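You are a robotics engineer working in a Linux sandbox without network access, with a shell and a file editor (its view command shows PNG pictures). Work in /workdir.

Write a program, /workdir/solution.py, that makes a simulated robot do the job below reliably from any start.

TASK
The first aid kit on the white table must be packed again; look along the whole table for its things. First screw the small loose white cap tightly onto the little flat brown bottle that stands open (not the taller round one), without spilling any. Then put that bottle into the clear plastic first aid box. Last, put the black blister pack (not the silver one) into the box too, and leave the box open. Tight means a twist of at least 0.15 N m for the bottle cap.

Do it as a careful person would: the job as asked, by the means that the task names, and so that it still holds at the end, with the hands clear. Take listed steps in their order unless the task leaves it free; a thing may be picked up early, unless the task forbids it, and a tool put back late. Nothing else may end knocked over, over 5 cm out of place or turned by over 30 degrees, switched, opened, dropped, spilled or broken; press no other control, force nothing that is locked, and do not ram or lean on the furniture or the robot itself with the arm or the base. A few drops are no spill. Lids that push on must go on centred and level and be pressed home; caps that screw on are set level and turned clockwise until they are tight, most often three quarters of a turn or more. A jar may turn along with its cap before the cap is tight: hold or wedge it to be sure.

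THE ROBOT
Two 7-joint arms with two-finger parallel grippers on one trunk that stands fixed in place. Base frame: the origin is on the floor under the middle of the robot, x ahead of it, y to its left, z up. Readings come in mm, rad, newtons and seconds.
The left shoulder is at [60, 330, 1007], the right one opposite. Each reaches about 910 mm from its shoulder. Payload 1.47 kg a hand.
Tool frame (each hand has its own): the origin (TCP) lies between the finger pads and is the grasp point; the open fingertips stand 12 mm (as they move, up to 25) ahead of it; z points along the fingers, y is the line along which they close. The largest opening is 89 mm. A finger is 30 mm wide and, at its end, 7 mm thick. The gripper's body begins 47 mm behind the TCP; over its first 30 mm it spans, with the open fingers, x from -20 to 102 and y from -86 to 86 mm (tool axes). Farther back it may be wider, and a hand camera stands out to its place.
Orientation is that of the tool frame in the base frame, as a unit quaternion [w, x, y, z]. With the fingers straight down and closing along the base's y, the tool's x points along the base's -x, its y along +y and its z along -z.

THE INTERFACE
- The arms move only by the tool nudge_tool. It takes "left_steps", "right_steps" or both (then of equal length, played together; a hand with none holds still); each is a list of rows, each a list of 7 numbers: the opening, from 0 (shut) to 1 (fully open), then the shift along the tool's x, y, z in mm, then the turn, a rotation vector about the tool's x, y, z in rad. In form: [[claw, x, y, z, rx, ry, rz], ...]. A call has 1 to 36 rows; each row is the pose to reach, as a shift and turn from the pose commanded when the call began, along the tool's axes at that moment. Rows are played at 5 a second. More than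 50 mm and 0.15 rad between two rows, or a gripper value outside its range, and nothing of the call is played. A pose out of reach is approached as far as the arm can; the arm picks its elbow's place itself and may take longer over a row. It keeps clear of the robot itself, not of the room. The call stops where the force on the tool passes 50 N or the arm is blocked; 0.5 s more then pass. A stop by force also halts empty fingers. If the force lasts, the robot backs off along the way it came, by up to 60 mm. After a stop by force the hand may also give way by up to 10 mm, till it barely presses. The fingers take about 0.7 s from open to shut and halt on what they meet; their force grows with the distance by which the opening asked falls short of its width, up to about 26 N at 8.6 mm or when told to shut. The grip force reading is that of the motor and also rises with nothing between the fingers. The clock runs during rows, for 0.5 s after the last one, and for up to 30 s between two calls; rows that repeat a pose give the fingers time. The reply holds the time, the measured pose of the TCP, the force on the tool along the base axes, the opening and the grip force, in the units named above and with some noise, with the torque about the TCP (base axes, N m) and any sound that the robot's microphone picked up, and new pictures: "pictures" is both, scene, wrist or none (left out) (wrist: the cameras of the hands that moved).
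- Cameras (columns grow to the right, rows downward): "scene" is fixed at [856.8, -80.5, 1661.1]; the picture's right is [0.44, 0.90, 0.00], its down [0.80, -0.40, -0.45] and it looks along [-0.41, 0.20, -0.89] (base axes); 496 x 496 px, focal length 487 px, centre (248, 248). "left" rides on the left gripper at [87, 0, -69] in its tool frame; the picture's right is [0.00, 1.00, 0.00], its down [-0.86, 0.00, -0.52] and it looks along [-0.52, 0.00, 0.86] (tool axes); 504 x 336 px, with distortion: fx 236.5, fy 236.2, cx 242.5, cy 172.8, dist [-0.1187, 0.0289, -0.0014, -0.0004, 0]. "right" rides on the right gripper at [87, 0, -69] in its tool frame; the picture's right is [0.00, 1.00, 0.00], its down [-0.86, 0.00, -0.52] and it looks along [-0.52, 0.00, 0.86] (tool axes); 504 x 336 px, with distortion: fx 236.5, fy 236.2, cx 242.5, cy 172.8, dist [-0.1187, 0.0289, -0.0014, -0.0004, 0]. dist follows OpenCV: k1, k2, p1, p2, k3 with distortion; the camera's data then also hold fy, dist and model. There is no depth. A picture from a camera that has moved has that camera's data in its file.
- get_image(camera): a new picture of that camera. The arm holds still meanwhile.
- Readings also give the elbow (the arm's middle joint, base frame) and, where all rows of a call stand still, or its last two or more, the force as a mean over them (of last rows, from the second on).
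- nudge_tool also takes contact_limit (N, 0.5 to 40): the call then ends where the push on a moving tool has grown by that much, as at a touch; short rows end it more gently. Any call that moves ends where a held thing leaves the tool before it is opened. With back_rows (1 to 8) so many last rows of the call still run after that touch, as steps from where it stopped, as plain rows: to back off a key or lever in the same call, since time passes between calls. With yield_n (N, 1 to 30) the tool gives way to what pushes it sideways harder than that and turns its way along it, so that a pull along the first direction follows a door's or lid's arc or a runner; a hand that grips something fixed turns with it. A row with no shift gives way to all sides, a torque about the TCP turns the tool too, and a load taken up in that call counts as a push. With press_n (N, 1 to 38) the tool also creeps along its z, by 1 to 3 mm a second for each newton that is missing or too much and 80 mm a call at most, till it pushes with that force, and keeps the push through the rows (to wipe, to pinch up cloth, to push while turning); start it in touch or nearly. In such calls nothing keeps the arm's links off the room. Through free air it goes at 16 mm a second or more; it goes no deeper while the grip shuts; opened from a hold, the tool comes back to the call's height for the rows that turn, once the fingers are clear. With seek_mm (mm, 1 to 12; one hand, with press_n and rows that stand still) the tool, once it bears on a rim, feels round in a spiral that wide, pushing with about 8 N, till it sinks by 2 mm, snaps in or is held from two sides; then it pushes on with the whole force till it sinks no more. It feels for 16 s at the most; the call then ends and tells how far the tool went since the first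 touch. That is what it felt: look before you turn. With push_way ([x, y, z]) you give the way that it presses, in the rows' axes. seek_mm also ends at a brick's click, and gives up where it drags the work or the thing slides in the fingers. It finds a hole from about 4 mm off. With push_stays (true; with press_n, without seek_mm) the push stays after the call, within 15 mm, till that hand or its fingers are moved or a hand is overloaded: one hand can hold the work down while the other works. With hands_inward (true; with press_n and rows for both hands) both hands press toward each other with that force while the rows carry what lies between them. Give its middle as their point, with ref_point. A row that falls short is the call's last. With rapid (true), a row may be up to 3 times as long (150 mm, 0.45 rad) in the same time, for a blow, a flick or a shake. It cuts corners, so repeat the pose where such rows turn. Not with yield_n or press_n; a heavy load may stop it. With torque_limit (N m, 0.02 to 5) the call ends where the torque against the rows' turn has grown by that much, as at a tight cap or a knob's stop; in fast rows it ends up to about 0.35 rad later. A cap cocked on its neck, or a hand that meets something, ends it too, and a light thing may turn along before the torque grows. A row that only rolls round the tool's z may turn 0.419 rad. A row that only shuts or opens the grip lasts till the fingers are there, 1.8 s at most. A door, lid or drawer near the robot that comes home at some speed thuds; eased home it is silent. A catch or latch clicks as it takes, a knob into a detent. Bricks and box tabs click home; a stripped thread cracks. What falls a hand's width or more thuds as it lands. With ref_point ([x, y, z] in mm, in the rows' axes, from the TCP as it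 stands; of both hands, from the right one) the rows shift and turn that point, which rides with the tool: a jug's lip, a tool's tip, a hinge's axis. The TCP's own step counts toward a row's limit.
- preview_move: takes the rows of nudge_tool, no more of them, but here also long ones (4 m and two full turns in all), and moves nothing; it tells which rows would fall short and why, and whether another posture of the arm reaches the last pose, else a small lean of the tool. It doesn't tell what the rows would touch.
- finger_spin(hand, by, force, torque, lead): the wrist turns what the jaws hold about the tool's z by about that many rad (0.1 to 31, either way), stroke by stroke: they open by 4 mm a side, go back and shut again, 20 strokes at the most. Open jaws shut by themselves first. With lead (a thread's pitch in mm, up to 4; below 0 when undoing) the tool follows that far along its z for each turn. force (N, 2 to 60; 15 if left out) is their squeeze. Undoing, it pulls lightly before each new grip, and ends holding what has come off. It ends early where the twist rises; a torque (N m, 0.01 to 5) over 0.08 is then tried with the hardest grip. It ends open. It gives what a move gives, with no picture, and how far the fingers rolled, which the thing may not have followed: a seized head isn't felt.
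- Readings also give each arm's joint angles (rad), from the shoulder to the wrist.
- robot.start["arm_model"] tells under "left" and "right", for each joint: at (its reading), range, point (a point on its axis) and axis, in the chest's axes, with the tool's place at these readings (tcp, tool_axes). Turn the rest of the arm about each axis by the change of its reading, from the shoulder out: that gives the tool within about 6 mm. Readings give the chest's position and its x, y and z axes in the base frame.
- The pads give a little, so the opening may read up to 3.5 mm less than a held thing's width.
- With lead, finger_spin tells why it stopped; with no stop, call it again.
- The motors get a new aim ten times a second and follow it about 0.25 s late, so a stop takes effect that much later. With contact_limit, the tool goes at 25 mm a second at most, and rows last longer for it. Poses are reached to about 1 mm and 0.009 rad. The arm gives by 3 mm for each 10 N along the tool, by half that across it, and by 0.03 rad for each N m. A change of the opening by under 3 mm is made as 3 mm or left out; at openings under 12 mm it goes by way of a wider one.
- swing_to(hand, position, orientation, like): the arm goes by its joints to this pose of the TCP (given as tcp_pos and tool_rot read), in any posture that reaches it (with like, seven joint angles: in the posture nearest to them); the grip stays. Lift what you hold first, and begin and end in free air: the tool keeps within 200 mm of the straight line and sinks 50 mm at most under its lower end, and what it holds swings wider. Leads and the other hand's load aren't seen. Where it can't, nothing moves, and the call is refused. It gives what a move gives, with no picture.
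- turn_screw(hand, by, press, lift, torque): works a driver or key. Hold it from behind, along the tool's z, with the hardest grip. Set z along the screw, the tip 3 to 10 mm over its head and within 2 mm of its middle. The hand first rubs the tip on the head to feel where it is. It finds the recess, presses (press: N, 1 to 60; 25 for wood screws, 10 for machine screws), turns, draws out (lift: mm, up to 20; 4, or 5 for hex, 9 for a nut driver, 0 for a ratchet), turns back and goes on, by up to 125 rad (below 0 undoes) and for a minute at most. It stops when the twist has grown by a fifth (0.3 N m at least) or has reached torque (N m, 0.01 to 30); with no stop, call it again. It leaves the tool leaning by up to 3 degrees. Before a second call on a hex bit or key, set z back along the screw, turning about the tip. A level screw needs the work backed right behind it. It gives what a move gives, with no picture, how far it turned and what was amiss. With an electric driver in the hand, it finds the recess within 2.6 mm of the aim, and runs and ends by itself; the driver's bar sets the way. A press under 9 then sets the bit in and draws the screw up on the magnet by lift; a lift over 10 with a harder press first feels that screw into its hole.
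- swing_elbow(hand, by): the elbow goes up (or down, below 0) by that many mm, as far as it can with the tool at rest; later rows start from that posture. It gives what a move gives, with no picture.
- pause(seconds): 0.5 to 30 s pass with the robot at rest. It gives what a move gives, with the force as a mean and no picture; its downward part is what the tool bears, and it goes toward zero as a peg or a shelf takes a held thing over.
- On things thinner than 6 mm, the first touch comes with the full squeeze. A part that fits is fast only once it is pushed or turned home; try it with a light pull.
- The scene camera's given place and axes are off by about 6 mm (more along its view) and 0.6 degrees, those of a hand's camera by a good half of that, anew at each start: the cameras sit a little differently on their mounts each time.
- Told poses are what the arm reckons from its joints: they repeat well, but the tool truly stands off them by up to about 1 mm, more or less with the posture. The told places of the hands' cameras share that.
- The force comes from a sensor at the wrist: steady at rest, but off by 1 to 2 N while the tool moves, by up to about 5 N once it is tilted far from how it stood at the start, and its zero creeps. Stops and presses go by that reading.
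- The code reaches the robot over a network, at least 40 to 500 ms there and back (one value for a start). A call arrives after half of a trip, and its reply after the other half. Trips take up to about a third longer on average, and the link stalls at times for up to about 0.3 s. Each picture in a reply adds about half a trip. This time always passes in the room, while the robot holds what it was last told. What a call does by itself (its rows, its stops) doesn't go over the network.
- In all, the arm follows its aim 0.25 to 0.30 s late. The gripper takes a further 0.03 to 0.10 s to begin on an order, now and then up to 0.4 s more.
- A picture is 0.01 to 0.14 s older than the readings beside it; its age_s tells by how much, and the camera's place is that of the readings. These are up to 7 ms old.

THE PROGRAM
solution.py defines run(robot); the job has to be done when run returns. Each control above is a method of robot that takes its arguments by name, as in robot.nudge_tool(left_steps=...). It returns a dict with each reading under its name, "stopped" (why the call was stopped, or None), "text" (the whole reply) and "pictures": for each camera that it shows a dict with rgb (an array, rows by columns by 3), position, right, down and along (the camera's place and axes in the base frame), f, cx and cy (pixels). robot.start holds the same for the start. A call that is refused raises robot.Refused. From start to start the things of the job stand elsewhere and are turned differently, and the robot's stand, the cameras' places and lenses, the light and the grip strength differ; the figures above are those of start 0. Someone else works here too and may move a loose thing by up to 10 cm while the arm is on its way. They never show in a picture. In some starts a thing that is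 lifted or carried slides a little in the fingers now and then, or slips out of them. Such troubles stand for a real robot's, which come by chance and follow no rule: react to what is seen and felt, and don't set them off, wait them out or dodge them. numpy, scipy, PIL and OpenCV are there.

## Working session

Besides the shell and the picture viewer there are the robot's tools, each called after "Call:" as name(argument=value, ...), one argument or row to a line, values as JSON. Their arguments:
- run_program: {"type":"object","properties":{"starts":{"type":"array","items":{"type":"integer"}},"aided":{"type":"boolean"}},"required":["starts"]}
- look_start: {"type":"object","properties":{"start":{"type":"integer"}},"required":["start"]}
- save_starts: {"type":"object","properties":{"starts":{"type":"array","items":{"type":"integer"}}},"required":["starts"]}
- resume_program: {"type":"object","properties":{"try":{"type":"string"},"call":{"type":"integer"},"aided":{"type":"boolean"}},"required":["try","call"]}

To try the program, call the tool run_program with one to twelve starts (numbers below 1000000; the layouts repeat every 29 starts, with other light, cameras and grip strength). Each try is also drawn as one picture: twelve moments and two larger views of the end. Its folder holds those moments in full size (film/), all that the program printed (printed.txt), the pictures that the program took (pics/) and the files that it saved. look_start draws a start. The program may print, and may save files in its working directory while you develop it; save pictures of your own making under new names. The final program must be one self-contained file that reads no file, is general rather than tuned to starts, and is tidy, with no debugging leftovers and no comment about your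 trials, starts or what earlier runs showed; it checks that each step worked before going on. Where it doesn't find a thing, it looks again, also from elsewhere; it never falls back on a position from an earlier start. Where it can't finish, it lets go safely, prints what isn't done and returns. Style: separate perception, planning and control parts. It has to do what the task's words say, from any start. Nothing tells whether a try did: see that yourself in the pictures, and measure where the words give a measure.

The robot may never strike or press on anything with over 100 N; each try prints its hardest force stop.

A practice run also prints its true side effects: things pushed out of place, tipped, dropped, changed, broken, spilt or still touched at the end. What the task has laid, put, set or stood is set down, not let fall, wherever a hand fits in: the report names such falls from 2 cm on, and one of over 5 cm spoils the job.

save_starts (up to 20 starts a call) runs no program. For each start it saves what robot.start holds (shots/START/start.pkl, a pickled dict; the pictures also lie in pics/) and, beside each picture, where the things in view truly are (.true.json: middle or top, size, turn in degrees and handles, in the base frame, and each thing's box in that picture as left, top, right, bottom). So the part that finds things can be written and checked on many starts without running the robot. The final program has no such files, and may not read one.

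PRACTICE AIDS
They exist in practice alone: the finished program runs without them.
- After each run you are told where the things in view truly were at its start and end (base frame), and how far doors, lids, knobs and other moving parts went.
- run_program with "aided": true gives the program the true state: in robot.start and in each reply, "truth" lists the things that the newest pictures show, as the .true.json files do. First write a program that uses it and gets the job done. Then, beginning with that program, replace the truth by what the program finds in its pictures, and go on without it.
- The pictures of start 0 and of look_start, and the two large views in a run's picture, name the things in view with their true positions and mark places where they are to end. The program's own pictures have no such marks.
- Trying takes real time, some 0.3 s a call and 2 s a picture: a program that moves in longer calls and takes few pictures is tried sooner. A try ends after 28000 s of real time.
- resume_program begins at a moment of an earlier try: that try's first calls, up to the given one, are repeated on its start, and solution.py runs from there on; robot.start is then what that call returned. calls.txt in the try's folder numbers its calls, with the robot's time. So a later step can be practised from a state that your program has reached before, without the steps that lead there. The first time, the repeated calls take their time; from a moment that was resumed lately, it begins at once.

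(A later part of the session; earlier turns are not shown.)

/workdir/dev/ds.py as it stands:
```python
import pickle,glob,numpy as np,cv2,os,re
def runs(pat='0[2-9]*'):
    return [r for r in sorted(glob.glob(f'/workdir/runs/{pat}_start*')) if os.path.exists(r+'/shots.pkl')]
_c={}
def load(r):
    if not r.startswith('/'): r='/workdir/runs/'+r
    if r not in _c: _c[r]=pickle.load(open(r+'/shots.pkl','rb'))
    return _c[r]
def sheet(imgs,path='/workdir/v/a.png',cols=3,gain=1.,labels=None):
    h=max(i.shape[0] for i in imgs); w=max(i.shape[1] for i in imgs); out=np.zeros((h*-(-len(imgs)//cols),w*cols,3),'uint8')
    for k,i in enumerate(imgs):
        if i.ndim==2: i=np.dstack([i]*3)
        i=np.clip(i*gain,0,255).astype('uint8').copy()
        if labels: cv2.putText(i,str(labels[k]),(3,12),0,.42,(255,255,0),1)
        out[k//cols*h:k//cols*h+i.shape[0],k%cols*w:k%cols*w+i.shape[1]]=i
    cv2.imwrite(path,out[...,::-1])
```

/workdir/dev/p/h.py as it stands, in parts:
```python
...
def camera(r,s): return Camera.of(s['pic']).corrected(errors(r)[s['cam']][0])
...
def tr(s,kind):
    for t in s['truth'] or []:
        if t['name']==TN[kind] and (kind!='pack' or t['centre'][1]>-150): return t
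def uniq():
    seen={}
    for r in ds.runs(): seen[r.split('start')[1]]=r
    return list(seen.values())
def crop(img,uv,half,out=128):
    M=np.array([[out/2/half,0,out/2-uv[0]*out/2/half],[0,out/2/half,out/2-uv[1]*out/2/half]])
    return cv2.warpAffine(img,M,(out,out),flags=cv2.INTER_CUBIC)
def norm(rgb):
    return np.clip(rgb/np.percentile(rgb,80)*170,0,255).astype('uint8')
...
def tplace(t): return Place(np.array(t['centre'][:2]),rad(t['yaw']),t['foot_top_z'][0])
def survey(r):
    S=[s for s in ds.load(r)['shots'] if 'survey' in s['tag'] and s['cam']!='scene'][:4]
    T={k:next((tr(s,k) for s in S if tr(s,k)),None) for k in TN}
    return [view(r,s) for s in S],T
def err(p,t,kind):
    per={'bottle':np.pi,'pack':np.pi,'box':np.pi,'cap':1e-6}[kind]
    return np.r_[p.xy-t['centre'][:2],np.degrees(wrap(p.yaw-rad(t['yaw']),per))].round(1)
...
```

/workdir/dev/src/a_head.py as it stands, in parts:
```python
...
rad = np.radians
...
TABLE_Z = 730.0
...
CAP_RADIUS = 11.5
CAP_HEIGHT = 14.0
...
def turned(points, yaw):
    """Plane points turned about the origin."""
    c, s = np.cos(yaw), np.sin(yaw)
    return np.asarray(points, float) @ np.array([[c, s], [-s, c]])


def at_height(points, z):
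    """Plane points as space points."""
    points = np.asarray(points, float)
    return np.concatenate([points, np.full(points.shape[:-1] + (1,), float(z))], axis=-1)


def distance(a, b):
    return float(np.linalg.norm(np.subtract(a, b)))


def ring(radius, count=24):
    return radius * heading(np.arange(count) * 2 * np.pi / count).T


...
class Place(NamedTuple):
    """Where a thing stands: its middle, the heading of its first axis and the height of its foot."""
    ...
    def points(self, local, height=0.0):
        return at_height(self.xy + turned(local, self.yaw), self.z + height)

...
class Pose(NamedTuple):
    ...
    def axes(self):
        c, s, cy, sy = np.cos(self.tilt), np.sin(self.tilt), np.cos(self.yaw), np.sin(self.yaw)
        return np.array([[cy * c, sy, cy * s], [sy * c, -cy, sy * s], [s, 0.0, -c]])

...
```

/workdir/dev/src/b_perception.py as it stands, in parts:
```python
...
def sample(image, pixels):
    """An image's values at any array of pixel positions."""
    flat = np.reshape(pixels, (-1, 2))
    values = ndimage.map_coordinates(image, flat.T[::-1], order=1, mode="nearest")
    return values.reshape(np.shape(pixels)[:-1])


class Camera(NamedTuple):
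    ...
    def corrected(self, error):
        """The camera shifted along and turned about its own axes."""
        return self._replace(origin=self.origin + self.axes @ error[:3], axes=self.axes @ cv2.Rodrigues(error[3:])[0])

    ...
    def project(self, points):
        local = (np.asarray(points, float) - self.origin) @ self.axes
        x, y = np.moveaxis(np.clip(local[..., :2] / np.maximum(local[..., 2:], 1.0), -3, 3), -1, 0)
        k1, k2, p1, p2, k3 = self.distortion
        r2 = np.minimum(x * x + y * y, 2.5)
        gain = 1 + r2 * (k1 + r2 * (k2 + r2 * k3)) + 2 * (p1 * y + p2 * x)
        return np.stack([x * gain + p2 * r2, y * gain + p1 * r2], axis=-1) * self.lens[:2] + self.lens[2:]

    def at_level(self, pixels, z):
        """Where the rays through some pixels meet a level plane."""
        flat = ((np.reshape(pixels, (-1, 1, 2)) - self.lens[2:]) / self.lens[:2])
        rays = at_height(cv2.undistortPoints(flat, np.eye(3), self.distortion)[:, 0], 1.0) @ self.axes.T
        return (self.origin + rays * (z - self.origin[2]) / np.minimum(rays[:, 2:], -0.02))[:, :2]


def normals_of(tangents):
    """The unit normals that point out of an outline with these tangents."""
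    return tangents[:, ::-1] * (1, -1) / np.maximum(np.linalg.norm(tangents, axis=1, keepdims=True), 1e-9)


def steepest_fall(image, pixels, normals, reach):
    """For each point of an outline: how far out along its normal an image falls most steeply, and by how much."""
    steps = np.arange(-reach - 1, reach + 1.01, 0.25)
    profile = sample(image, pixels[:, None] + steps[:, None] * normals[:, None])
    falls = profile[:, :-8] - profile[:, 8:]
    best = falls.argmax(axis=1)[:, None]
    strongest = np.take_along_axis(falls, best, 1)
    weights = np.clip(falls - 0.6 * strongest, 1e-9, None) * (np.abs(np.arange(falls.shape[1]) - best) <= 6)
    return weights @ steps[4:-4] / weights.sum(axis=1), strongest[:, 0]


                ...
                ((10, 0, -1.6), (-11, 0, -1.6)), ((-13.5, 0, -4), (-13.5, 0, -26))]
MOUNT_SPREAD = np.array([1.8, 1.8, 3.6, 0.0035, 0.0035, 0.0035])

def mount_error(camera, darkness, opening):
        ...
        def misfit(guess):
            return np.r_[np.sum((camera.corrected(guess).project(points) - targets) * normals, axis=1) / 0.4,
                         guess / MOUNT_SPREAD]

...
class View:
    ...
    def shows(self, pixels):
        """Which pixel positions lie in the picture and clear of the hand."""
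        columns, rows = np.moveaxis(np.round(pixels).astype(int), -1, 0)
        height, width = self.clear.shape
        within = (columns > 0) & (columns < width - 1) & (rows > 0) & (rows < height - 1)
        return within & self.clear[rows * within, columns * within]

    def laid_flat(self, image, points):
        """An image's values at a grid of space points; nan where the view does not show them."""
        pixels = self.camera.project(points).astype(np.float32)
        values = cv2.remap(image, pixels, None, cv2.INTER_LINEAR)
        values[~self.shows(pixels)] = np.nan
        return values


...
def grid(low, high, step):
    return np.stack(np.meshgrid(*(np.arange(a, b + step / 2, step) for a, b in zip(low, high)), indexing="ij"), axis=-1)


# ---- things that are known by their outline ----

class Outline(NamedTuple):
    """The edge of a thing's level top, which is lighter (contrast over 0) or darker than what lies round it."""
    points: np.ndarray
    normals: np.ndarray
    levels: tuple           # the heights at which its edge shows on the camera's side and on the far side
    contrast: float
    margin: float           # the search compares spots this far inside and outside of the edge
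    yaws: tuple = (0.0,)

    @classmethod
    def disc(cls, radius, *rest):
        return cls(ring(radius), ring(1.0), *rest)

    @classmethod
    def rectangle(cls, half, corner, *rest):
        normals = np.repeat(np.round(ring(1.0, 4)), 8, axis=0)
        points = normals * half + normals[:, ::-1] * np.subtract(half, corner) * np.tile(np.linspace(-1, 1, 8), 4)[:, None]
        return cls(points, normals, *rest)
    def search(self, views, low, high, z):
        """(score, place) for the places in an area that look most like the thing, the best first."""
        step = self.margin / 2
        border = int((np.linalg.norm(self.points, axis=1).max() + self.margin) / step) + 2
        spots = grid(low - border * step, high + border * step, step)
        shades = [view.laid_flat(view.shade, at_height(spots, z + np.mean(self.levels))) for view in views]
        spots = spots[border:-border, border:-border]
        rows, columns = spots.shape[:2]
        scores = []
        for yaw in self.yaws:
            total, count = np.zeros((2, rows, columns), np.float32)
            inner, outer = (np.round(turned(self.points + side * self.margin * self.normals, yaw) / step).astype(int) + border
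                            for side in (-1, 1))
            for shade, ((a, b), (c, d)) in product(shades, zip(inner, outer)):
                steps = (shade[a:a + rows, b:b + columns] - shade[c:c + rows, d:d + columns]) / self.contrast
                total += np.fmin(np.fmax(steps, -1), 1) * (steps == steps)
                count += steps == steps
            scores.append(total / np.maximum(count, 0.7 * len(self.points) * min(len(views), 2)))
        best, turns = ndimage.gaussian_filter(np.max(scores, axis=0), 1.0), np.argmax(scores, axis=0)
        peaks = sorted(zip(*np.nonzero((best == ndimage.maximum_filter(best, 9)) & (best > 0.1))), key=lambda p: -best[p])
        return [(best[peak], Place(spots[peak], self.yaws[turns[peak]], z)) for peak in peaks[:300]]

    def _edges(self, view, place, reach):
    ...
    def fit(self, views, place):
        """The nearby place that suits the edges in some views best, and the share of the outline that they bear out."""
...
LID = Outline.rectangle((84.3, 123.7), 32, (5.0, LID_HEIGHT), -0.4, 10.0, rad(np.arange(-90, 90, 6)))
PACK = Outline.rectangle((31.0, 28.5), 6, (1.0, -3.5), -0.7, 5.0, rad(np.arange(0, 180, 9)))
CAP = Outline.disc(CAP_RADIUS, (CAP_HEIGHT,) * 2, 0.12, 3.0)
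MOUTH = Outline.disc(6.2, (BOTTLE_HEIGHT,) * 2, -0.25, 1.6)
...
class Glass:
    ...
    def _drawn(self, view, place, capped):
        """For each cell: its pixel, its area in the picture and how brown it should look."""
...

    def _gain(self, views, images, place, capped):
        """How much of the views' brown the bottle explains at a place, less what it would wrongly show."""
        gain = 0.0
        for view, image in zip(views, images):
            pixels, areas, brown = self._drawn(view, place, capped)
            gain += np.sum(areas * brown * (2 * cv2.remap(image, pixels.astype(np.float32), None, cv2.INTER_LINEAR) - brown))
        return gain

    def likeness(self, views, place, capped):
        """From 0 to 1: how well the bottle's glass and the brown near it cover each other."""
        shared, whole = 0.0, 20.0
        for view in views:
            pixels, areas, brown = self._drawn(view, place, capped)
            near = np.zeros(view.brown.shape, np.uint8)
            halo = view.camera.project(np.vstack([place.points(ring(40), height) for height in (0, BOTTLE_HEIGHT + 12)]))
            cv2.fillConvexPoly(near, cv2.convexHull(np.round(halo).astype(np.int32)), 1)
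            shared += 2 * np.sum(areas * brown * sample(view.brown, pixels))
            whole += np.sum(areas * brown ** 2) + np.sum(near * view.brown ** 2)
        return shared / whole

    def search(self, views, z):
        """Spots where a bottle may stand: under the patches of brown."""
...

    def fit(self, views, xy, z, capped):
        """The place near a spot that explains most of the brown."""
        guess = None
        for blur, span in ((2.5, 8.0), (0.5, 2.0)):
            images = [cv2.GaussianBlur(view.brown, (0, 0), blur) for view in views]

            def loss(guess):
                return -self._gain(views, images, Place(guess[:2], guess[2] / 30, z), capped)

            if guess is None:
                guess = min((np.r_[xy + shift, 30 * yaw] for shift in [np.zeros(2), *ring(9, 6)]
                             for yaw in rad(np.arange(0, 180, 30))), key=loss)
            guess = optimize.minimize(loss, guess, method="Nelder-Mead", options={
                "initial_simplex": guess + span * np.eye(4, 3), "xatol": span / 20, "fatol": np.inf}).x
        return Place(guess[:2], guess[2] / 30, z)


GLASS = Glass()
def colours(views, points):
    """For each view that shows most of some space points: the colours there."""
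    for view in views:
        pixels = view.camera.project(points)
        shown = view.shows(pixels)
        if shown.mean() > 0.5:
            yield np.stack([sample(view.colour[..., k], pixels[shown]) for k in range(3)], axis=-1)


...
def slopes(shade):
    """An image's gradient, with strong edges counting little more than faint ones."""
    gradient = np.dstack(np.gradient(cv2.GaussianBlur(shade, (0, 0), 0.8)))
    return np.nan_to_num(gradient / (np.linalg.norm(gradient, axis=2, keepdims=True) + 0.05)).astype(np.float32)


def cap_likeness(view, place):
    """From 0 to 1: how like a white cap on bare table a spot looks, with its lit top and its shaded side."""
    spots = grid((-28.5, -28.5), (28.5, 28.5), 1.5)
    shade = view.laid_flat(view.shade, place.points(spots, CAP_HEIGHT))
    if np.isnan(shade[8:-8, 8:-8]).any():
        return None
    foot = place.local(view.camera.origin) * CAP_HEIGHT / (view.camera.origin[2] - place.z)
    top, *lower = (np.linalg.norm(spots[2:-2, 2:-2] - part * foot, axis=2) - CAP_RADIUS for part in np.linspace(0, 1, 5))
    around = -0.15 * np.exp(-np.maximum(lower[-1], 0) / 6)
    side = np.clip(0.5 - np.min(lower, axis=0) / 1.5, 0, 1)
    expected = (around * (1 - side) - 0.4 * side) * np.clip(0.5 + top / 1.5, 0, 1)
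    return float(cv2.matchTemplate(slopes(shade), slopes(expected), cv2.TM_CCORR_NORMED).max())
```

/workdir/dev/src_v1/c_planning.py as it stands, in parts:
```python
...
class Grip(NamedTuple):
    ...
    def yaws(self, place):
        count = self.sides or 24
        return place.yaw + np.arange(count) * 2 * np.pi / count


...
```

```bash
cd /workdir/dev && python3 - <<'E'
s=open('src/b_perception.py').read()
i=s.index('def cap_likeness')
s=s[:i]+'''def drawn_cap(foot, step):
    """How a white cap on bare table looks, laid flat at the height of its top: the top lit, the side in shade."""
    spots = grid((-17 * step,) * 2, (17 * step,) * 2, step)
    top, *lower = (np.linalg.norm(spots - part * foot, axis=2) - CAP_RADIUS for part in np.linspace(0, 1, 5))
    around = -0.15 * np.exp(-np.maximum(lower[-1], 0) / 6)
    side = np.clip(0.5 - np.min(lower, axis=0) / step, 0, 1)
    return (around * (1 - side) - 0.4 * side) * np.clip(0.5 + top / step, 0, 1)


def search_cap(views, low, high, step=1.5, tile=40):
    """(score, place) for the spots of an area that look most like the cap in the two views that show it best."""
    spots = grid(low - 17 * step, high + 17 * step, step)
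    maps = np.zeros((len(views), spots.shape[0] - 34, spots.shape[1] - 34), np.float32)
    for view, likeness in zip(views, maps):
        shade = view.laid_flat(view.shade, at_height(spots, TABLE_Z + CAP_HEIGHT))
        seen, shown = slopes(shade), ndimage.minimum_filter(shade == shade, 17)[17:-17, 17:-17]
        for row, column in product(*(range(0, size, tile) for size in likeness.shape)):
            part = np.s_[row:row + tile, column:column + tile]
            if shown[part].any():
                towards = view.camera.origin - at_height(spots[17:, 17:][part].mean(axis=(0, 1)), TABLE_Z)
                expected = slopes(drawn_cap(towards[:2] * CAP_HEIGHT / towards[2], step))
                window = seen[row:row + tile + 34, column:column + tile + 34]
                likeness[part] = cv2.matchTemplate(window, expected, cv2.TM_CCORR_NORMED) * shown[part]
    if len(views) > 1:
        maps = np.sort(ndimage.maximum_filter(maps, (1, 3, 3)), axis=0)[-2:]
    return [(score, Place(spots[17:, 17:][peak])) for score, peak in peaks(maps.mean(axis=0), 0.3)]
'''
s=s.replace('''        best, turns = ndimage.gaussian_filter(np.max(scores, axis=0), 1.0), np.argmax(scores, axis=0)
        peaks = sorted(zip(*np.nonzero((best == ndimage.maximum_filter(best, 9)) & (best > 0.1))), key=lambda p: -best[p])
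        return [(best[peak], Place(spots[peak], self.yaws[turns[peak]], z)) for peak in peaks[:300]]
''','''        turns = np.argmax(scores, axis=0)
        return [(score, Place(spots[peak], self.yaws[turns[peak]], z)) for score, peak in peaks(np.max(scores, axis=0), 0.3)]
''')
s=s.replace('''

# ---- things that are known by their outline''','''

def peaks(scores, least, most=20):
    """(score, index) for the highest peaks of a map."""
    smooth = ndimage.gaussian_filter(scores, 0.7)
    tops = zip(*np.nonzero((smooth == ndimage.maximum_filter(smooth, 9)) & (scores > least)))
    return sorted(((float(scores[top]), top) for top in tops), reverse=True)[:most]


# ---- things that are known by their outline''')
s=s.replace('''def steepest_fall(image, pixels, normals, reach):''','''def steepest_fall(image, pixels, normals, reach, or_rise=False):''')
s=s.replace('''    best = falls.argmax''','''    falls = np.abs(falls) if or_rise else falls
    best = falls.argmax''')
s=s.replace('''    yaws: tuple = (0.0,)
''','''    yaws: tuple = (0.0,)
    either_way: bool = False    # shadows may turn the contrast round
''').replace("pixels, normals, reach)\n        shown","pixels, normals, reach, self.either_way)\n        shown").replace("0.12, 3.0)","0.12, 3.0, (0.0,), True)")
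open('src/b_perception.py','w').write(s)
E
cat > p/t4.py <<'E'
from h import *
lo,hi=np.array([280.,-800]),np.array([1000.,520])
for r in uniq()[:-1]:
    V,T=survey(r); t0=time.time()
    C=search_cap(V,lo,hi)
    print(r[-7:],' | '.join(f"{(p.xy-T['cap']['centre'][:2]).round()} {s:.2f}" for s,p in C[:3]),round(time.time()-t0,1))
for r in ds.runs():
    out=[]
    for s in ds.load(r)['shots']:
        if s['cam']=='right' and 'look_again' in s['tag'] and 'hold_bottle' not in s['tag'] and (t:=tr(s,'cap')) and t['centre'][2]<740:
            v=view(r,s); xy=np.array(t['centre'][:2])
            if not v.shows(v.camera.project(t['centre'])): continue
            C=search_cap([v],xy-130.3,xy+130); p,q=CAP.fit([v],Place(xy+(1.5,-1)))
            out.append(f"z{s['tcp_pos'][2]:.0f} "+' '.join(f"{(p.xy-xy).round(1)} {sc:.2f}" for sc,p in C[:2])+f" fit {(p.xy-xy).round(1)} {q:.2f} off {CAP.fit([v],Place(xy+(25,30)))[1]:.2f} {CAP.fit([v],Place(xy+(9,3)))[1]:.2f}")
    if out: print(r[-11:],' || '.join(out[:2]))
E
cd p; python3 t4.py
```

```text
_start0 [0. 0.] 0.65 | [ 177. -368.] 0.53 | [ -57. -396.] 0.47 0.9
_start4 [-0.  3.] 0.76 | [ 175. -364.] 0.55 | [148. 142.] 0.46 1.0
_start1 [ 4. -0.] 0.64 | [ 178. -365.] 0.58 | [149. 144.] 0.51 0.9
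start10 [-0.  2.] 0.80 | [152. 142.] 0.51 | [ -53. -396.] 0.50 0.9
start16 [1. 3.] 0.79 | [ -54. -387.] 0.51 | [150. 147.] 0.45 0.9
_start2 [ 3. -2.] 0.81 | [ 177. -362.] 0.55 | [ -52. -386.] 0.50 0.9
start20 [2. 2.] 0.77 | [ 178. -362.] 0.56 | [152. 148.] 0.50 0.9
start21 [0. 2.] 0.82 | [ 178. -364.] 0.56 | [ -54. -392.] 0.49 1.2
start23 [ 2. -4.] 0.82 | [ 183. -369.] 0.53 | [ -51. -396.] 0.50 1.0
start28 [0. 0.] 0.86 | [ 174. -368.] 0.57 | [ -52. -399.] 0.45 0.9
_start3 [ 3. -3.] 0.74 | [ 183. -369.] 0.56 | [ -52. -396.] 0.50 0.9
_start5 [ 4. -3.] 0.85 | [ 176. -363.] 0.52 | [-115.  468.] 0.43 0.9
_start8 [ 4. -6.] 0.78 | [152. 144.] 0.51 | [ -56. -390.] 0.51 0.9
/021_start0 z879 [1.7 0.2] 0.68 [58.7 81.2] 0.43 fit [ 0.5 -0.3] 0.99 off 0.43 0.70 || z776 [ 4.7 -2.8] 0.61 [-13.3  15.2] 0.48 fit [0.8 0.6] 0.92 off 0.22 0.74
/021_start4 z878 [1.7 0.2] 0.66 [28.7 54.2] 0.34 fit [0.7 0.1] 0.97 off 0.56 0.74 || z776 [ 6.2 -2.8] 0.55 [-14.8   7.7] 0.43 fit [1.5 0. ] 0.79 off 0.44 0.58
/022_start1 z878 [ 0.2 -1.3] 0.69 [28.7 54.2] 0.39 fit [ 0.6 -1. ] 1.00 off 0.34 0.65 || z776 [ 4.7 -2.8] 0.58 [-11.8  16.7] 0.50 fit [ 0.5 -1. ] 0.64 off 0.21 0.67
022_start10 z878 [3.2 0.2] 0.69 [-79.3  51.2] 0.42 fit [ 2.1 -1.2] 0.93 off 0.32 0.74 || z776 [ 6.2 -2.8] 0.59 [-17.8   6.2] 0.50 fit [ 1.6 -0.3] 0.96 off 0.33 0.63
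/022_start2 z879 [1.7 1.7] 0.71 [-37.3  84.2] 0.39 fit [1.  0.4] 0.97 off 0.32 0.67 || z776 [ 6.2 -1.3] 0.63 [-19.3   6.2] 0.57 fit [ 1.7 -0.5] 0.77 off 0.49 0.74
022_start20 z877 [3.2 1.7] 0.70 [-17.8 129.2] 0.40 fit [1.8 0.8] 0.99 off 0.35 0.70 || z776 [ 6.2 -1.3] 0.63 [-17.8   6.2] 0.52 fit [ 3.4 -0.5] 0.58 off 0.42 0.69
022_start23 z878 [ 3.2 -1.3] 0.69 [61.7 82.7] 0.41 fit [ 2.3 -2. ] 0.99 off 0.36 0.72 || z776 [ 6.2 -2.8] 0.60 [-11.8  15.2] 0.48 fit [ 2.5 -0.6] 0.78 off 0.45 0.64
022_start28 z877 [0.2 0.2] 0.70 [27.2 54.2] 0.36 fit [-0.4 -0.6] 1.00 off 0.44 0.77 || z776 [ 4.7 -2.8] 0.60 [-11.8  15.2] 0.44 fit [ 0.9 -0. ] 0.96 off 0.48 0.61
/022_start3 z878 [3.2 0.2] 0.72 [70.7 79.7] 0.37 fit [ 2.4 -0.4] 0.99 off 0.49 0.68 || z776 [ 6.2 -1.3] 0.63 [-17.8   7.7] 0.54 fit [2.3 0.4] 0.79 off 0.46 0.72
/022_start5 z877 [ 1.7 -1.3] 0.70 [-5.8 93.2] 0.45 fit [ 2. -1.] 1.00 off 0.32 0.70 || z776 [ 4.7 -2.8] 0.58 [-13.3  15.2] 0.45 fit [1.5 0. ] 0.71 off 0.43 0.54
/022_start8 z878 [1.7 0.2] 0.70 [37.7 54.2] 0.43 fit [1.1 0.1] 0.94 off 0.40 0.69 || z777 [ 6.2 -1.3] 0.62 [-17.8   6.2] 0.51 fit [ 1.5 -0.7] 0.75 off 0.58 0.61
/022_start9 z877 [ 1.7 -1.3] 0.67 [22.7 57.2] 0.43 fit [ 1.5 -1.7] 1.00 off 0.29 0.66 || z776 [-17.8  12.2] 0.53 [ 3.2 -2.8] 0.47 fit [-0.9  1.6] 0.57 off 0.26 0.63
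/028_start2 z878 [1.7 0.2] 0.73 [-38.8  81.2] 0.39 fit [ 1.4 -0. ] 1.00 off 0.40 0.75 || z777 [ 6.2 -1.3] 0.63 [-19.3   6.2] 0.57 fit [ 1.5 -0.4] 0.79 off 0.49 0.70
028_start21 z878 [ 0.2 -1.3] 0.69 [61.7 91.7] 0.37 fit [ 0.5 -1. ] 1.00 off 0.29 0.63 || z776 [-16.3  12.2] 0.52 [109.7  25.7] 0.47 fit [-2.5  0.6] 0.73 off 0.37 0.66
/028_start5 z878 [ 1.7 -1.3] 0.70 [-7.3 94.7] 0.44 fit [ 1.8 -0.8] 0.99 off 0.31 0.60 || z776 [ 4.7 -2.8] 0.58 [-13.3  13.7] 0.45 fit [ 1.6 -0.1] 0.71 off 0.35 0.65
/028_start9 z877 [ 1.7 -1.3] 0.65 [22.7 57.2] 0.44 fit [ 1.2 -1.4] 1.00 off 0.30 0.65 || z776 [-17.8  12.2] 0.51 [ 3.2 -2.8] 0.47 fit [-0.9  2.4] 0.72 off 0.15 0.52
```

```bash
cd /workdir/dev && python3 - <<'E'
s=open('src/b_perception.py').read()
s=s.replace('''    profile = sample(image, pixels[:, None] + steps[:, None] * normals[:, None])
''','''    profile = np.mean([sample(image, (pixels + aside * normals_of(normals))[:, None] + steps[:, None] * normals[:, None])
                       for aside in (-2, 0, 2)], axis=0)
''')
open('src/b_perception.py','w').write(s)
E
cat > p/t5.py <<'E'
from h import *
import pickle
obs=[]
for r in ds.runs():
    for s in ds.load(r)['shots']:
        if s['cam']=='scene': continue
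        v=None
        for kind,O,k in(('box',LID,'box'),('pack',PACK,'pack'),('cap',CAP,'cap'),('mouth',MOUTH,'bottle')):
            t=tr(s,k)
            if not t or t['tilt']>2 or (k!='box' and t['foot_top_z'][0]>731): continue
            if kind=='mouth' and not('seat_cap' in s['tag'] or ('hold_bottle/transfer' in s['tag'])): continue
            c=camera(r,s); P=np.r_[t['centre'][:2],730+np.mean(O.levels)]; uv=c.project(P)
            if not(120<uv[0]<380 and 50<uv[1]<215): continue
            v=v or view(r,s); p,q=O.fit([v],tplace(t)._replace(z=730.))
            if q<.7: continue
            J=np.array([(c.corrected(e*1e-3).at_level(uv,P[2])[0]-c.at_level(uv,P[2])[0])*1e3 for e in np.eye(6)]).T
            obs.append((kind,r,s['cam'],p.xy-P[:2],J,(P[:2]-c.origin[:2])/(c.origin[2]-P[2]),distance(P,c.origin),c.axes[:2,:2],s['tag']))
pickle.dump(obs,open('/tmp/obs.pkl','wb'))
E
cat > p/t6.py <<'E'
import pickle,numpy as np
from scipy import optimize
obs=pickle.load(open('/tmp/obs.pkl','rb')); K=['box','pack','cap','mouth']
for k in K:
  for lo,hi in((0,170),(170,260),(260,330),(330,600)):
    for side in('left','right'):
        E=np.array([o[3] for o in obs if o[0]==k and lo<o[6]<hi and o[2]==side])
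        if len(E)>4: print(k,lo,side,len(E),E.mean(0).round(1),E.std(0).round(1))
def res(x): return np.concatenate([o[3]+o[4]@x[:6]+x[10:12]-o[5]*x[6+K.index(o[0])] for o in obs]+[x[:3]/1,x[3:6]/.003,x[6:10]/2,x[10:]/1])
x=optimize.least_squares(res,np.zeros(12),loss='soft_l1').x; print(x.round(4),res(x)[:-12].std(),res(x*0)[:-12].std())
E
cd p; python3 t5.py; python3 t6.py
```

```text
box 170 left 5 [0.2 0.6] [0.5 1.4]
box 260 left 94 [ 1.2 -0.1] [1.3 1.5]
box 330 left 50 [ 0.7 -0.1] [3. 1.]
pack 0 left 5 [-0.   0.1] [0.2 0.5]
pack 170 left 95 [ 0.7 -0.3] [0.6 0.9]
pack 330 left 27 [1.8 0.7] [1.3 1. ]
cap 0 right 7 [ 0.4 -0.2] [1.8 0.5]
cap 170 right 20 [ 1.4 -0.3] [0.8 1. ]
cap 260 left 13 [-2.9  7.1] [2.3 6. ]
cap 330 left 5 [-2.   5.6] [1.3 3.6]
cap 330 right 24 [1.4 0.1] [1.6 1.6]
mouth 0 left 14 [ 0.2 -0. ] [0.5 0.8]
mouth 0 right 30 [0.2 0.3] [0.8 0.7]
[ 2.7160e-01 -7.7690e-01  1.1226e+00 -4.0000e-03 -3.0000e-04  3.0000e-04
  4.7470e-01  1.9700e-01 -1.5161e+00  2.3000e-02 -5.4730e-01  2.3220e-01] 1.552439833726321 1.976415502981205
```

```bash
cd /workdir/dev && python3 - <<'E'
s=open('src/b_perception.py').read()
s=s.replace("MOUNT_SPREAD = np.array([1.8, 1.8, 3.6, 0.0035, 0.0035, 0.0035])","MOUNT_MEAN = np.array([0.0, 0.0, 0.0, -0.003, 0.0, 0.0])\nMOUNT_SPREAD = np.array([1.8, 1.8, 3.6, 0.003, 0.003, 0.0035])")
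s=s.replace("guess / MOUNT_SPREAD]","(guess - MOUNT_MEAN) / MOUNT_SPREAD]").replace("(CAP_HEIGHT,) * 2, 0.12","(CAP_HEIGHT - 1,) * 2, 0.12")
s+='''

def find_bottle(views, z, capped, wanted, near=None):
    """(likeness, place) of the likeliest bottle among the spots that are wanted."""
    spots = [] if near is None else [near.xy]
    for spot in GLASS.search(views, z):
        if wanted(spot) and all(distance(spot, other) > 14 for other in spots):
            spots.append(spot)
    guesses = [GLASS.guess(views, xy, z, capped) for xy in spots]
    guesses.sort(key=lambda place: -GLASS.likeness(views, place, capped))
    places = [GLASS.fit(views, place, capped) for place in guesses[:3]]
    return [(GLASS.likeness(views, place, capped), place) for place in places if wanted(place.xy)]
'''
i=s.index('    def fit(self, views, xy, z, capped):'); j=s.index('\n\nGLASS = ')
s=s[:i]+'''    def guess(self, views, xy, z, capped):
        """The best of a few places round a spot."""
        return max((Place(xy + shift, yaw, z) for shift in [np.zeros(2), *ring(9, 5)] for yaw in rad(np.arange(0, 180, 36))),
                   key=lambda place: self._gain(views, place, capped))

    def fit(self, views, place, capped):
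        """The nearby place that explains most of the brown."""
        guess = np.r_[place.xy, 30 * place.yaw]
        for span in (8.0, 2.0):
            guess = optimize.minimize(lambda guess: -self._gain(views, Place(guess[:2], guess[2] / 30, place.z), capped),
                                      guess, method="Nelder-Mead", options={"initial_simplex": guess + span * np.eye(4, 3),
                                                                            "xatol": span / 16, "fatol": np.inf}).x
        return Place(guess[:2], guess[2] / 30, place.z)
'''+s[j:]
s=s.replace('''def _gain(self, views, images, place, capped):''','''def _gain(self, views, place, capped):''').replace('''        for view, image in zip(views, images):
            pixels, areas, brown = self._drawn(view, place, capped)
            gain += np.sum(areas * brown * (2 * cv2.remap(image, pixels.astype(np.float32), None, cv2.INTER_LINEAR) - brown))''','''        for view in views:
            if view.shows(view.camera.project(place.points(ring(30, 4), 60))).any():
                pixels, areas, brown = self._drawn(view, place, capped)
                gain += np.sum(areas * brown * (2 * sample(view.brown, pixels) - brown))''')
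s=s.replace('''    flat = np.reshape(pixels, (-1, 2))
    values = ndimage.map_coordinates(image, flat.T[::-1], order=1, mode="nearest")
    return values.reshape(np.shape(pixels)[:-1])
''','''    rows = np.float32(pixels).reshape(len(pixels), -1, 2)
    values = cv2.remap(image, rows, None, cv2.INTER_LINEAR, borderMode=cv2.BORDER_REPLICATE)
    return values.reshape(pixels.shape[:-1] + image.shape[2:])
''').replace('''        pixels = self.camera.project(points).astype(np.float32)
        values = cv2.remap(image, pixels, None, cv2.INTER_LINEAR)
''','''        pixels = self.camera.project(points)
        values = sample(image, pixels)
''').replace("yield np.stack([sample(view.colour[..., k], pixels[shown]) for k in range(3)], axis=-1)","yield sample(view.colour, pixels[shown])")
open('src/b_perception.py','w').write(s)
E
cat > p/t7.py <<'E'
from h import *
import collections
for r in uniq()[:-1]:
    V,T=survey(r); t0=time.time()
    C=find_bottle(V,TABLE_Z,False,lambda xy:250<xy[0]<1000)
    print(r[-7:],' | '.join(f"{err(p,T['bottle'],'bottle')} {s:.2f}" for s,p in C),round(time.time()-t0,1))
G=collections.defaultdict(list)
for r in ds.runs():
    S=ds.load(r)['shots']
    for i,s in enumerate(S):
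        t=s['cam']!='scene' and tr(s,'bottle'); tag=s['tag']
        if not t or t['tilt']>3: continue
        g='hold' if 'hold_bottle/reach' in tag else 'shift' if 'hold_bottle/transfer' in tag else 'stow' if 'stow_bottle/transfer' in tag else 'box' if 'inspect_box' in tag and t['foot_top_z'][0]>733 else None
        if not g: continue
        v=view(r,s); p0=tplace(t)
        if not v.shows(v.camera.project(t['centre'])): continue
        C=find_bottle([v],p0.z,g in('stow','box'),lambda xy:distance(xy,p0.xy)<130)
        if not C: print('none',r,i); continue
        q,p=max(C,key=lambda c:c[0]); e=err(p,t,'bottle'); hy=np.arctan2(*v.camera.axes[:2,0][::-1])+np.pi/2
        G[g].append(np.r_[turned(e[:2],-hy),e[2],q])
        if np.abs(e[:2]).max()>5 or abs(e[2])>8 or q<.6: print(g,r[-11:],i,e,round(q,2))
for g,E in G.items(): E=np.array(E); print(g,len(E),'med',np.median(E,0).round(2),'sd',E.std(0).round(2),'minq',E[:,3].min().round(2))
E
cd p; time python3 t7.py
```

```text
_start0 [ 0.2 -1.  -0.7] 0.89 | [ 0.3 -0.8 -0.7] 0.89 | [ -87.1 -475.6   -2.9] 0.79 0.8
_start4 [-0.2 -0.4  0.5] 0.77 | [-0.2 -0.5 -0. ] 0.77 | [-293.1 -473.6  -40. ] 0.72 0.9
_start1 [ 1.1  0.1 -5.9] 0.83 | [ -34.8 -462.8    7.9] 0.72 | [ 1.2  0.1 -5.4] 0.83 0.9
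start10 [1.  1.1 3.8] 0.84 | [1. 1. 4.] 0.84 | [  16.9 -518.1   15.1] 0.73 0.9
start16 [0.9 1.5 1.6] 0.84 | [-144.8 -547.   -41. ] 0.73 | [1.  1.4 1.2] 0.84 0.9
_start2 [ 1.  -0.2  3.2] 0.87 | [ 1.1 -0.2  2.9] 0.87 | [  17.8 -686.2  -32.6] 0.77 1.0
start20 [ 0.2 -0.7  4.3] 0.83 | [ -57.7 -687.   -37.6] 0.69 | [ 0.1 -0.6  4.4] 0.83 1.6
start21 [ 0.   0.3 -1.9] 0.80 | [-230.1 -494.5   13.7] 0.73 | [-230.  -494.6   13.9] 0.73 1.0
start23 [ 2.9 -1.   2.4] 0.78 | [-114.1 -340.9  -35.3] 0.73 | [ 2.9 -1.   2.4] 0.77 0.8
start28 [-1.4 -1.  -1.1] 0.81 | [ -81.  -293.4   42.4] 0.77 | [ -80.9 -293.4   42.5] 0.77 0.7
_start3 [ 1.9 -1.2 -0.7] 0.86 | [ 2.  -1.2  0.1] 0.86 | [   4.4 -397.2   14.5] 0.73 1.6
_start5 [ 2.2 -1.2  2.4] 0.82 | [ -26.4 -690.7  -87.1] 0.73 | [ 2.5 -1.   1. ] 0.83 1.0
_start8 [ 0.8 -1.8  3. ] 0.81 | [   4.2 -697.5   28.9] 0.77 | [-0.1 -1.9  2. ] 0.80 1.0
box 022_start20 26 [ -1.9   1.3 -11.4] 0.85
hold 022_start23 7 [ 4.2 -6.5  2.4] 0.89
box 022_start23 18 [ -1.8   1.6 -11.5] 0.84
hold 022_start28 8 [-9.8 29.4 20.4] 0.81
hold /022_start5 8 [-10.8  29.3  18.2] 0.83
box /022_start8 18 [ -0.7   0.8 -13.1] 0.86
box /022_start8 28 [ -0.3   0.6 -11. ] 0.85
shift /028_start2 5 [-4.1 10.9  1.9] 0.87
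shift /028_start2 6 [-4.9 10.9  1.9] 0.89
hold 028_start21 8 [ 3.9 -5.4  2. ] 0.89
box 028_start21 17 [ -8.5 -13.2 -70.4] 0.51
box 028_start21 26 [ -8.  -12.4 -67. ] 0.52
box 028_start21 44 [ 33.3  -8.9 -41.9] 0.51
box 028_start21 65 [ -9.1 -12.9 -72.9] 0.51
shift /028_start5 5 [-7.2  0.8  1.8] 0.84
hold /028_start5 8 [-3.4  9.3  6.4] 0.93
shift /028_start9 9 [-11.8   2.3   1.5] 0.84
shift /028_start9 10 [-11.5   4.6  -0.6] 0.83
shift 36 med [-0.83  0.07  0.6   0.88] sd [3.89 1.11 1.41 0.03] minq 0.81
hold 32 med [-0.79 -0.59  1.4   0.92] sd [8.37 1.58 4.6  0.03] minq 0.81
stow 32 med [ 1.1  -0.21 -0.45  0.93] sd [0.65 0.84 1.85 0.03] minq 0.86
box 54 med [ 1.05 -0.2  -0.2   0.89] sd [ 5.04  3.4  16.91  0.1 ] minq 0.51
real	0m37.908s
user	0m35.297s
sys	0m0.568s
```

```bash
cd /workdir/dev && cat > p/t8.py <<'E'
from h import *
ims=[];lab=[]
def show(r,i,capped):
    s=ds.load(r)['shots'][i]; r='/workdir/runs/'+r; v=view(r,s); t=tr(s,'bottle'); p0=tplace(t)
    uv=v.camera.project(t['centre']); h=236*65/distance(t['centre'],v.camera.origin); k=120/h
    a=crop(np.clip(v.colour**.7*200,0,255).astype('uint8'),uv,h,240); b=crop((np.dstack([v.brown]*3)*200).astype('uint8'),uv,h,240)
    px,ar,e=GLASS._drawn(v,p0,capped)
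    for q,x,y in zip(px.reshape(-1,2),ar.ravel(),e.ravel()):
        if x>0 and y>.05: cv2.circle(b,tuple(np.round((q-uv)*k+120).astype(int).tolist()),0,(int(255*(1-y)),int(255*y),0),-1)
    ims.extend([a,b]); lab.extend([r[-11:]+f' {i}',''])
for x in(('022_start28',8,0),('022_start23',7,0),('028_start5',8,0),('028_start2',5,0),('028_start9',9,0),('028_start5',5,0),('028_start21',17,1),('028_start21',44,1),('022_start8',18,1)): show(x[0],x[1],bool(x[2]))
ds.sheet(ims,cols=6,labels=lab)
for r in uniq()[:-1]:
    V,T=survey(r); C=find_bottle(V,TABLE_Z,False,lambda xy:250<xy[0]<1000); o=[]
    for q,p in C:
        col=[]
        for v in V:
            px,ar,e=GLASS._drawn(v,p,False); m=(ar>0)&(e>.9)&(sample(v.brown,px)>.5)
            if m.sum()>50: col.append(np.median(sample(v.colour,px)[m],0))
        o.append(f"{p.xy.round()} {np.mean(col,0).round(2)}")
    print(' | '.join(o))
E
cd p; python3 t8.py
```

```text
[640. -49.] [0.2  0.12 0.08] | [640. -49.] [0.2  0.12 0.08] | [ 553. -524.] [0.51 0.37 0.23]
[746. -43.] [0.24 0.15 0.1 ] | [746. -44.] [0.24 0.15 0.1 ] | [ 453. -517.] [0.52 0.38 0.24]
[541.  -3.] [0.2  0.13 0.09] | [ 505. -466.] [0.53 0.39 0.25] | [541.  -3.] [0.2  0.13 0.09]
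[590.  46.] [0.22 0.14 0.09] | [590.  46.] [0.22 0.14 0.09] | [ 606. -473.] [0.5  0.37 0.24]
[750.  33.] [0.21 0.13 0.08] | [ 604. -516.] [0.51 0.37 0.24] | [750.  32.] [0.21 0.13 0.08]
[537. 169.] [0.2  0.13 0.09] | [537. 169.] [0.21 0.13 0.09] | [ 554. -517.] [0.48 0.35 0.22]
[612. 218.] [0.24 0.15 0.1 ] | [ 554. -468.] [0.52 0.39 0.25] | [612. 218.] [0.24 0.15 0.1 ]
[784. -26.] [0.24 0.15 0.1 ] | [ 554. -521.] [0.52 0.38 0.25] | [ 554. -521.] [0.52 0.38 0.25]
[ 674. -184.] [0.27 0.17 0.11] | [ 557. -524.] [0.52 0.38 0.24] | [ 674. -184.] [0.27 0.17 0.11]
[ 581. -233.] [0.26 0.16 0.1 ] | [ 501. -525.] [0.5  0.37 0.23] | [ 501. -525.] [0.5  0.37 0.23]
[ 554. -127.] [0.25 0.15 0.09] | [ 554. -127.] [0.25 0.15 0.09] | [ 556. -523.] [0.53 0.39 0.24]
[533. 175.] [0.23 0.14 0.08] | [ 505. -515.] [0.53 0.39 0.25] | [534. 175.] [0.23 0.14 0.08]
[600. 177.] [0.22 0.14 0.09] | [ 603. -518.] [0.5  0.36 0.22] | [599. 177.] [0.23 0.14 0.09]
```

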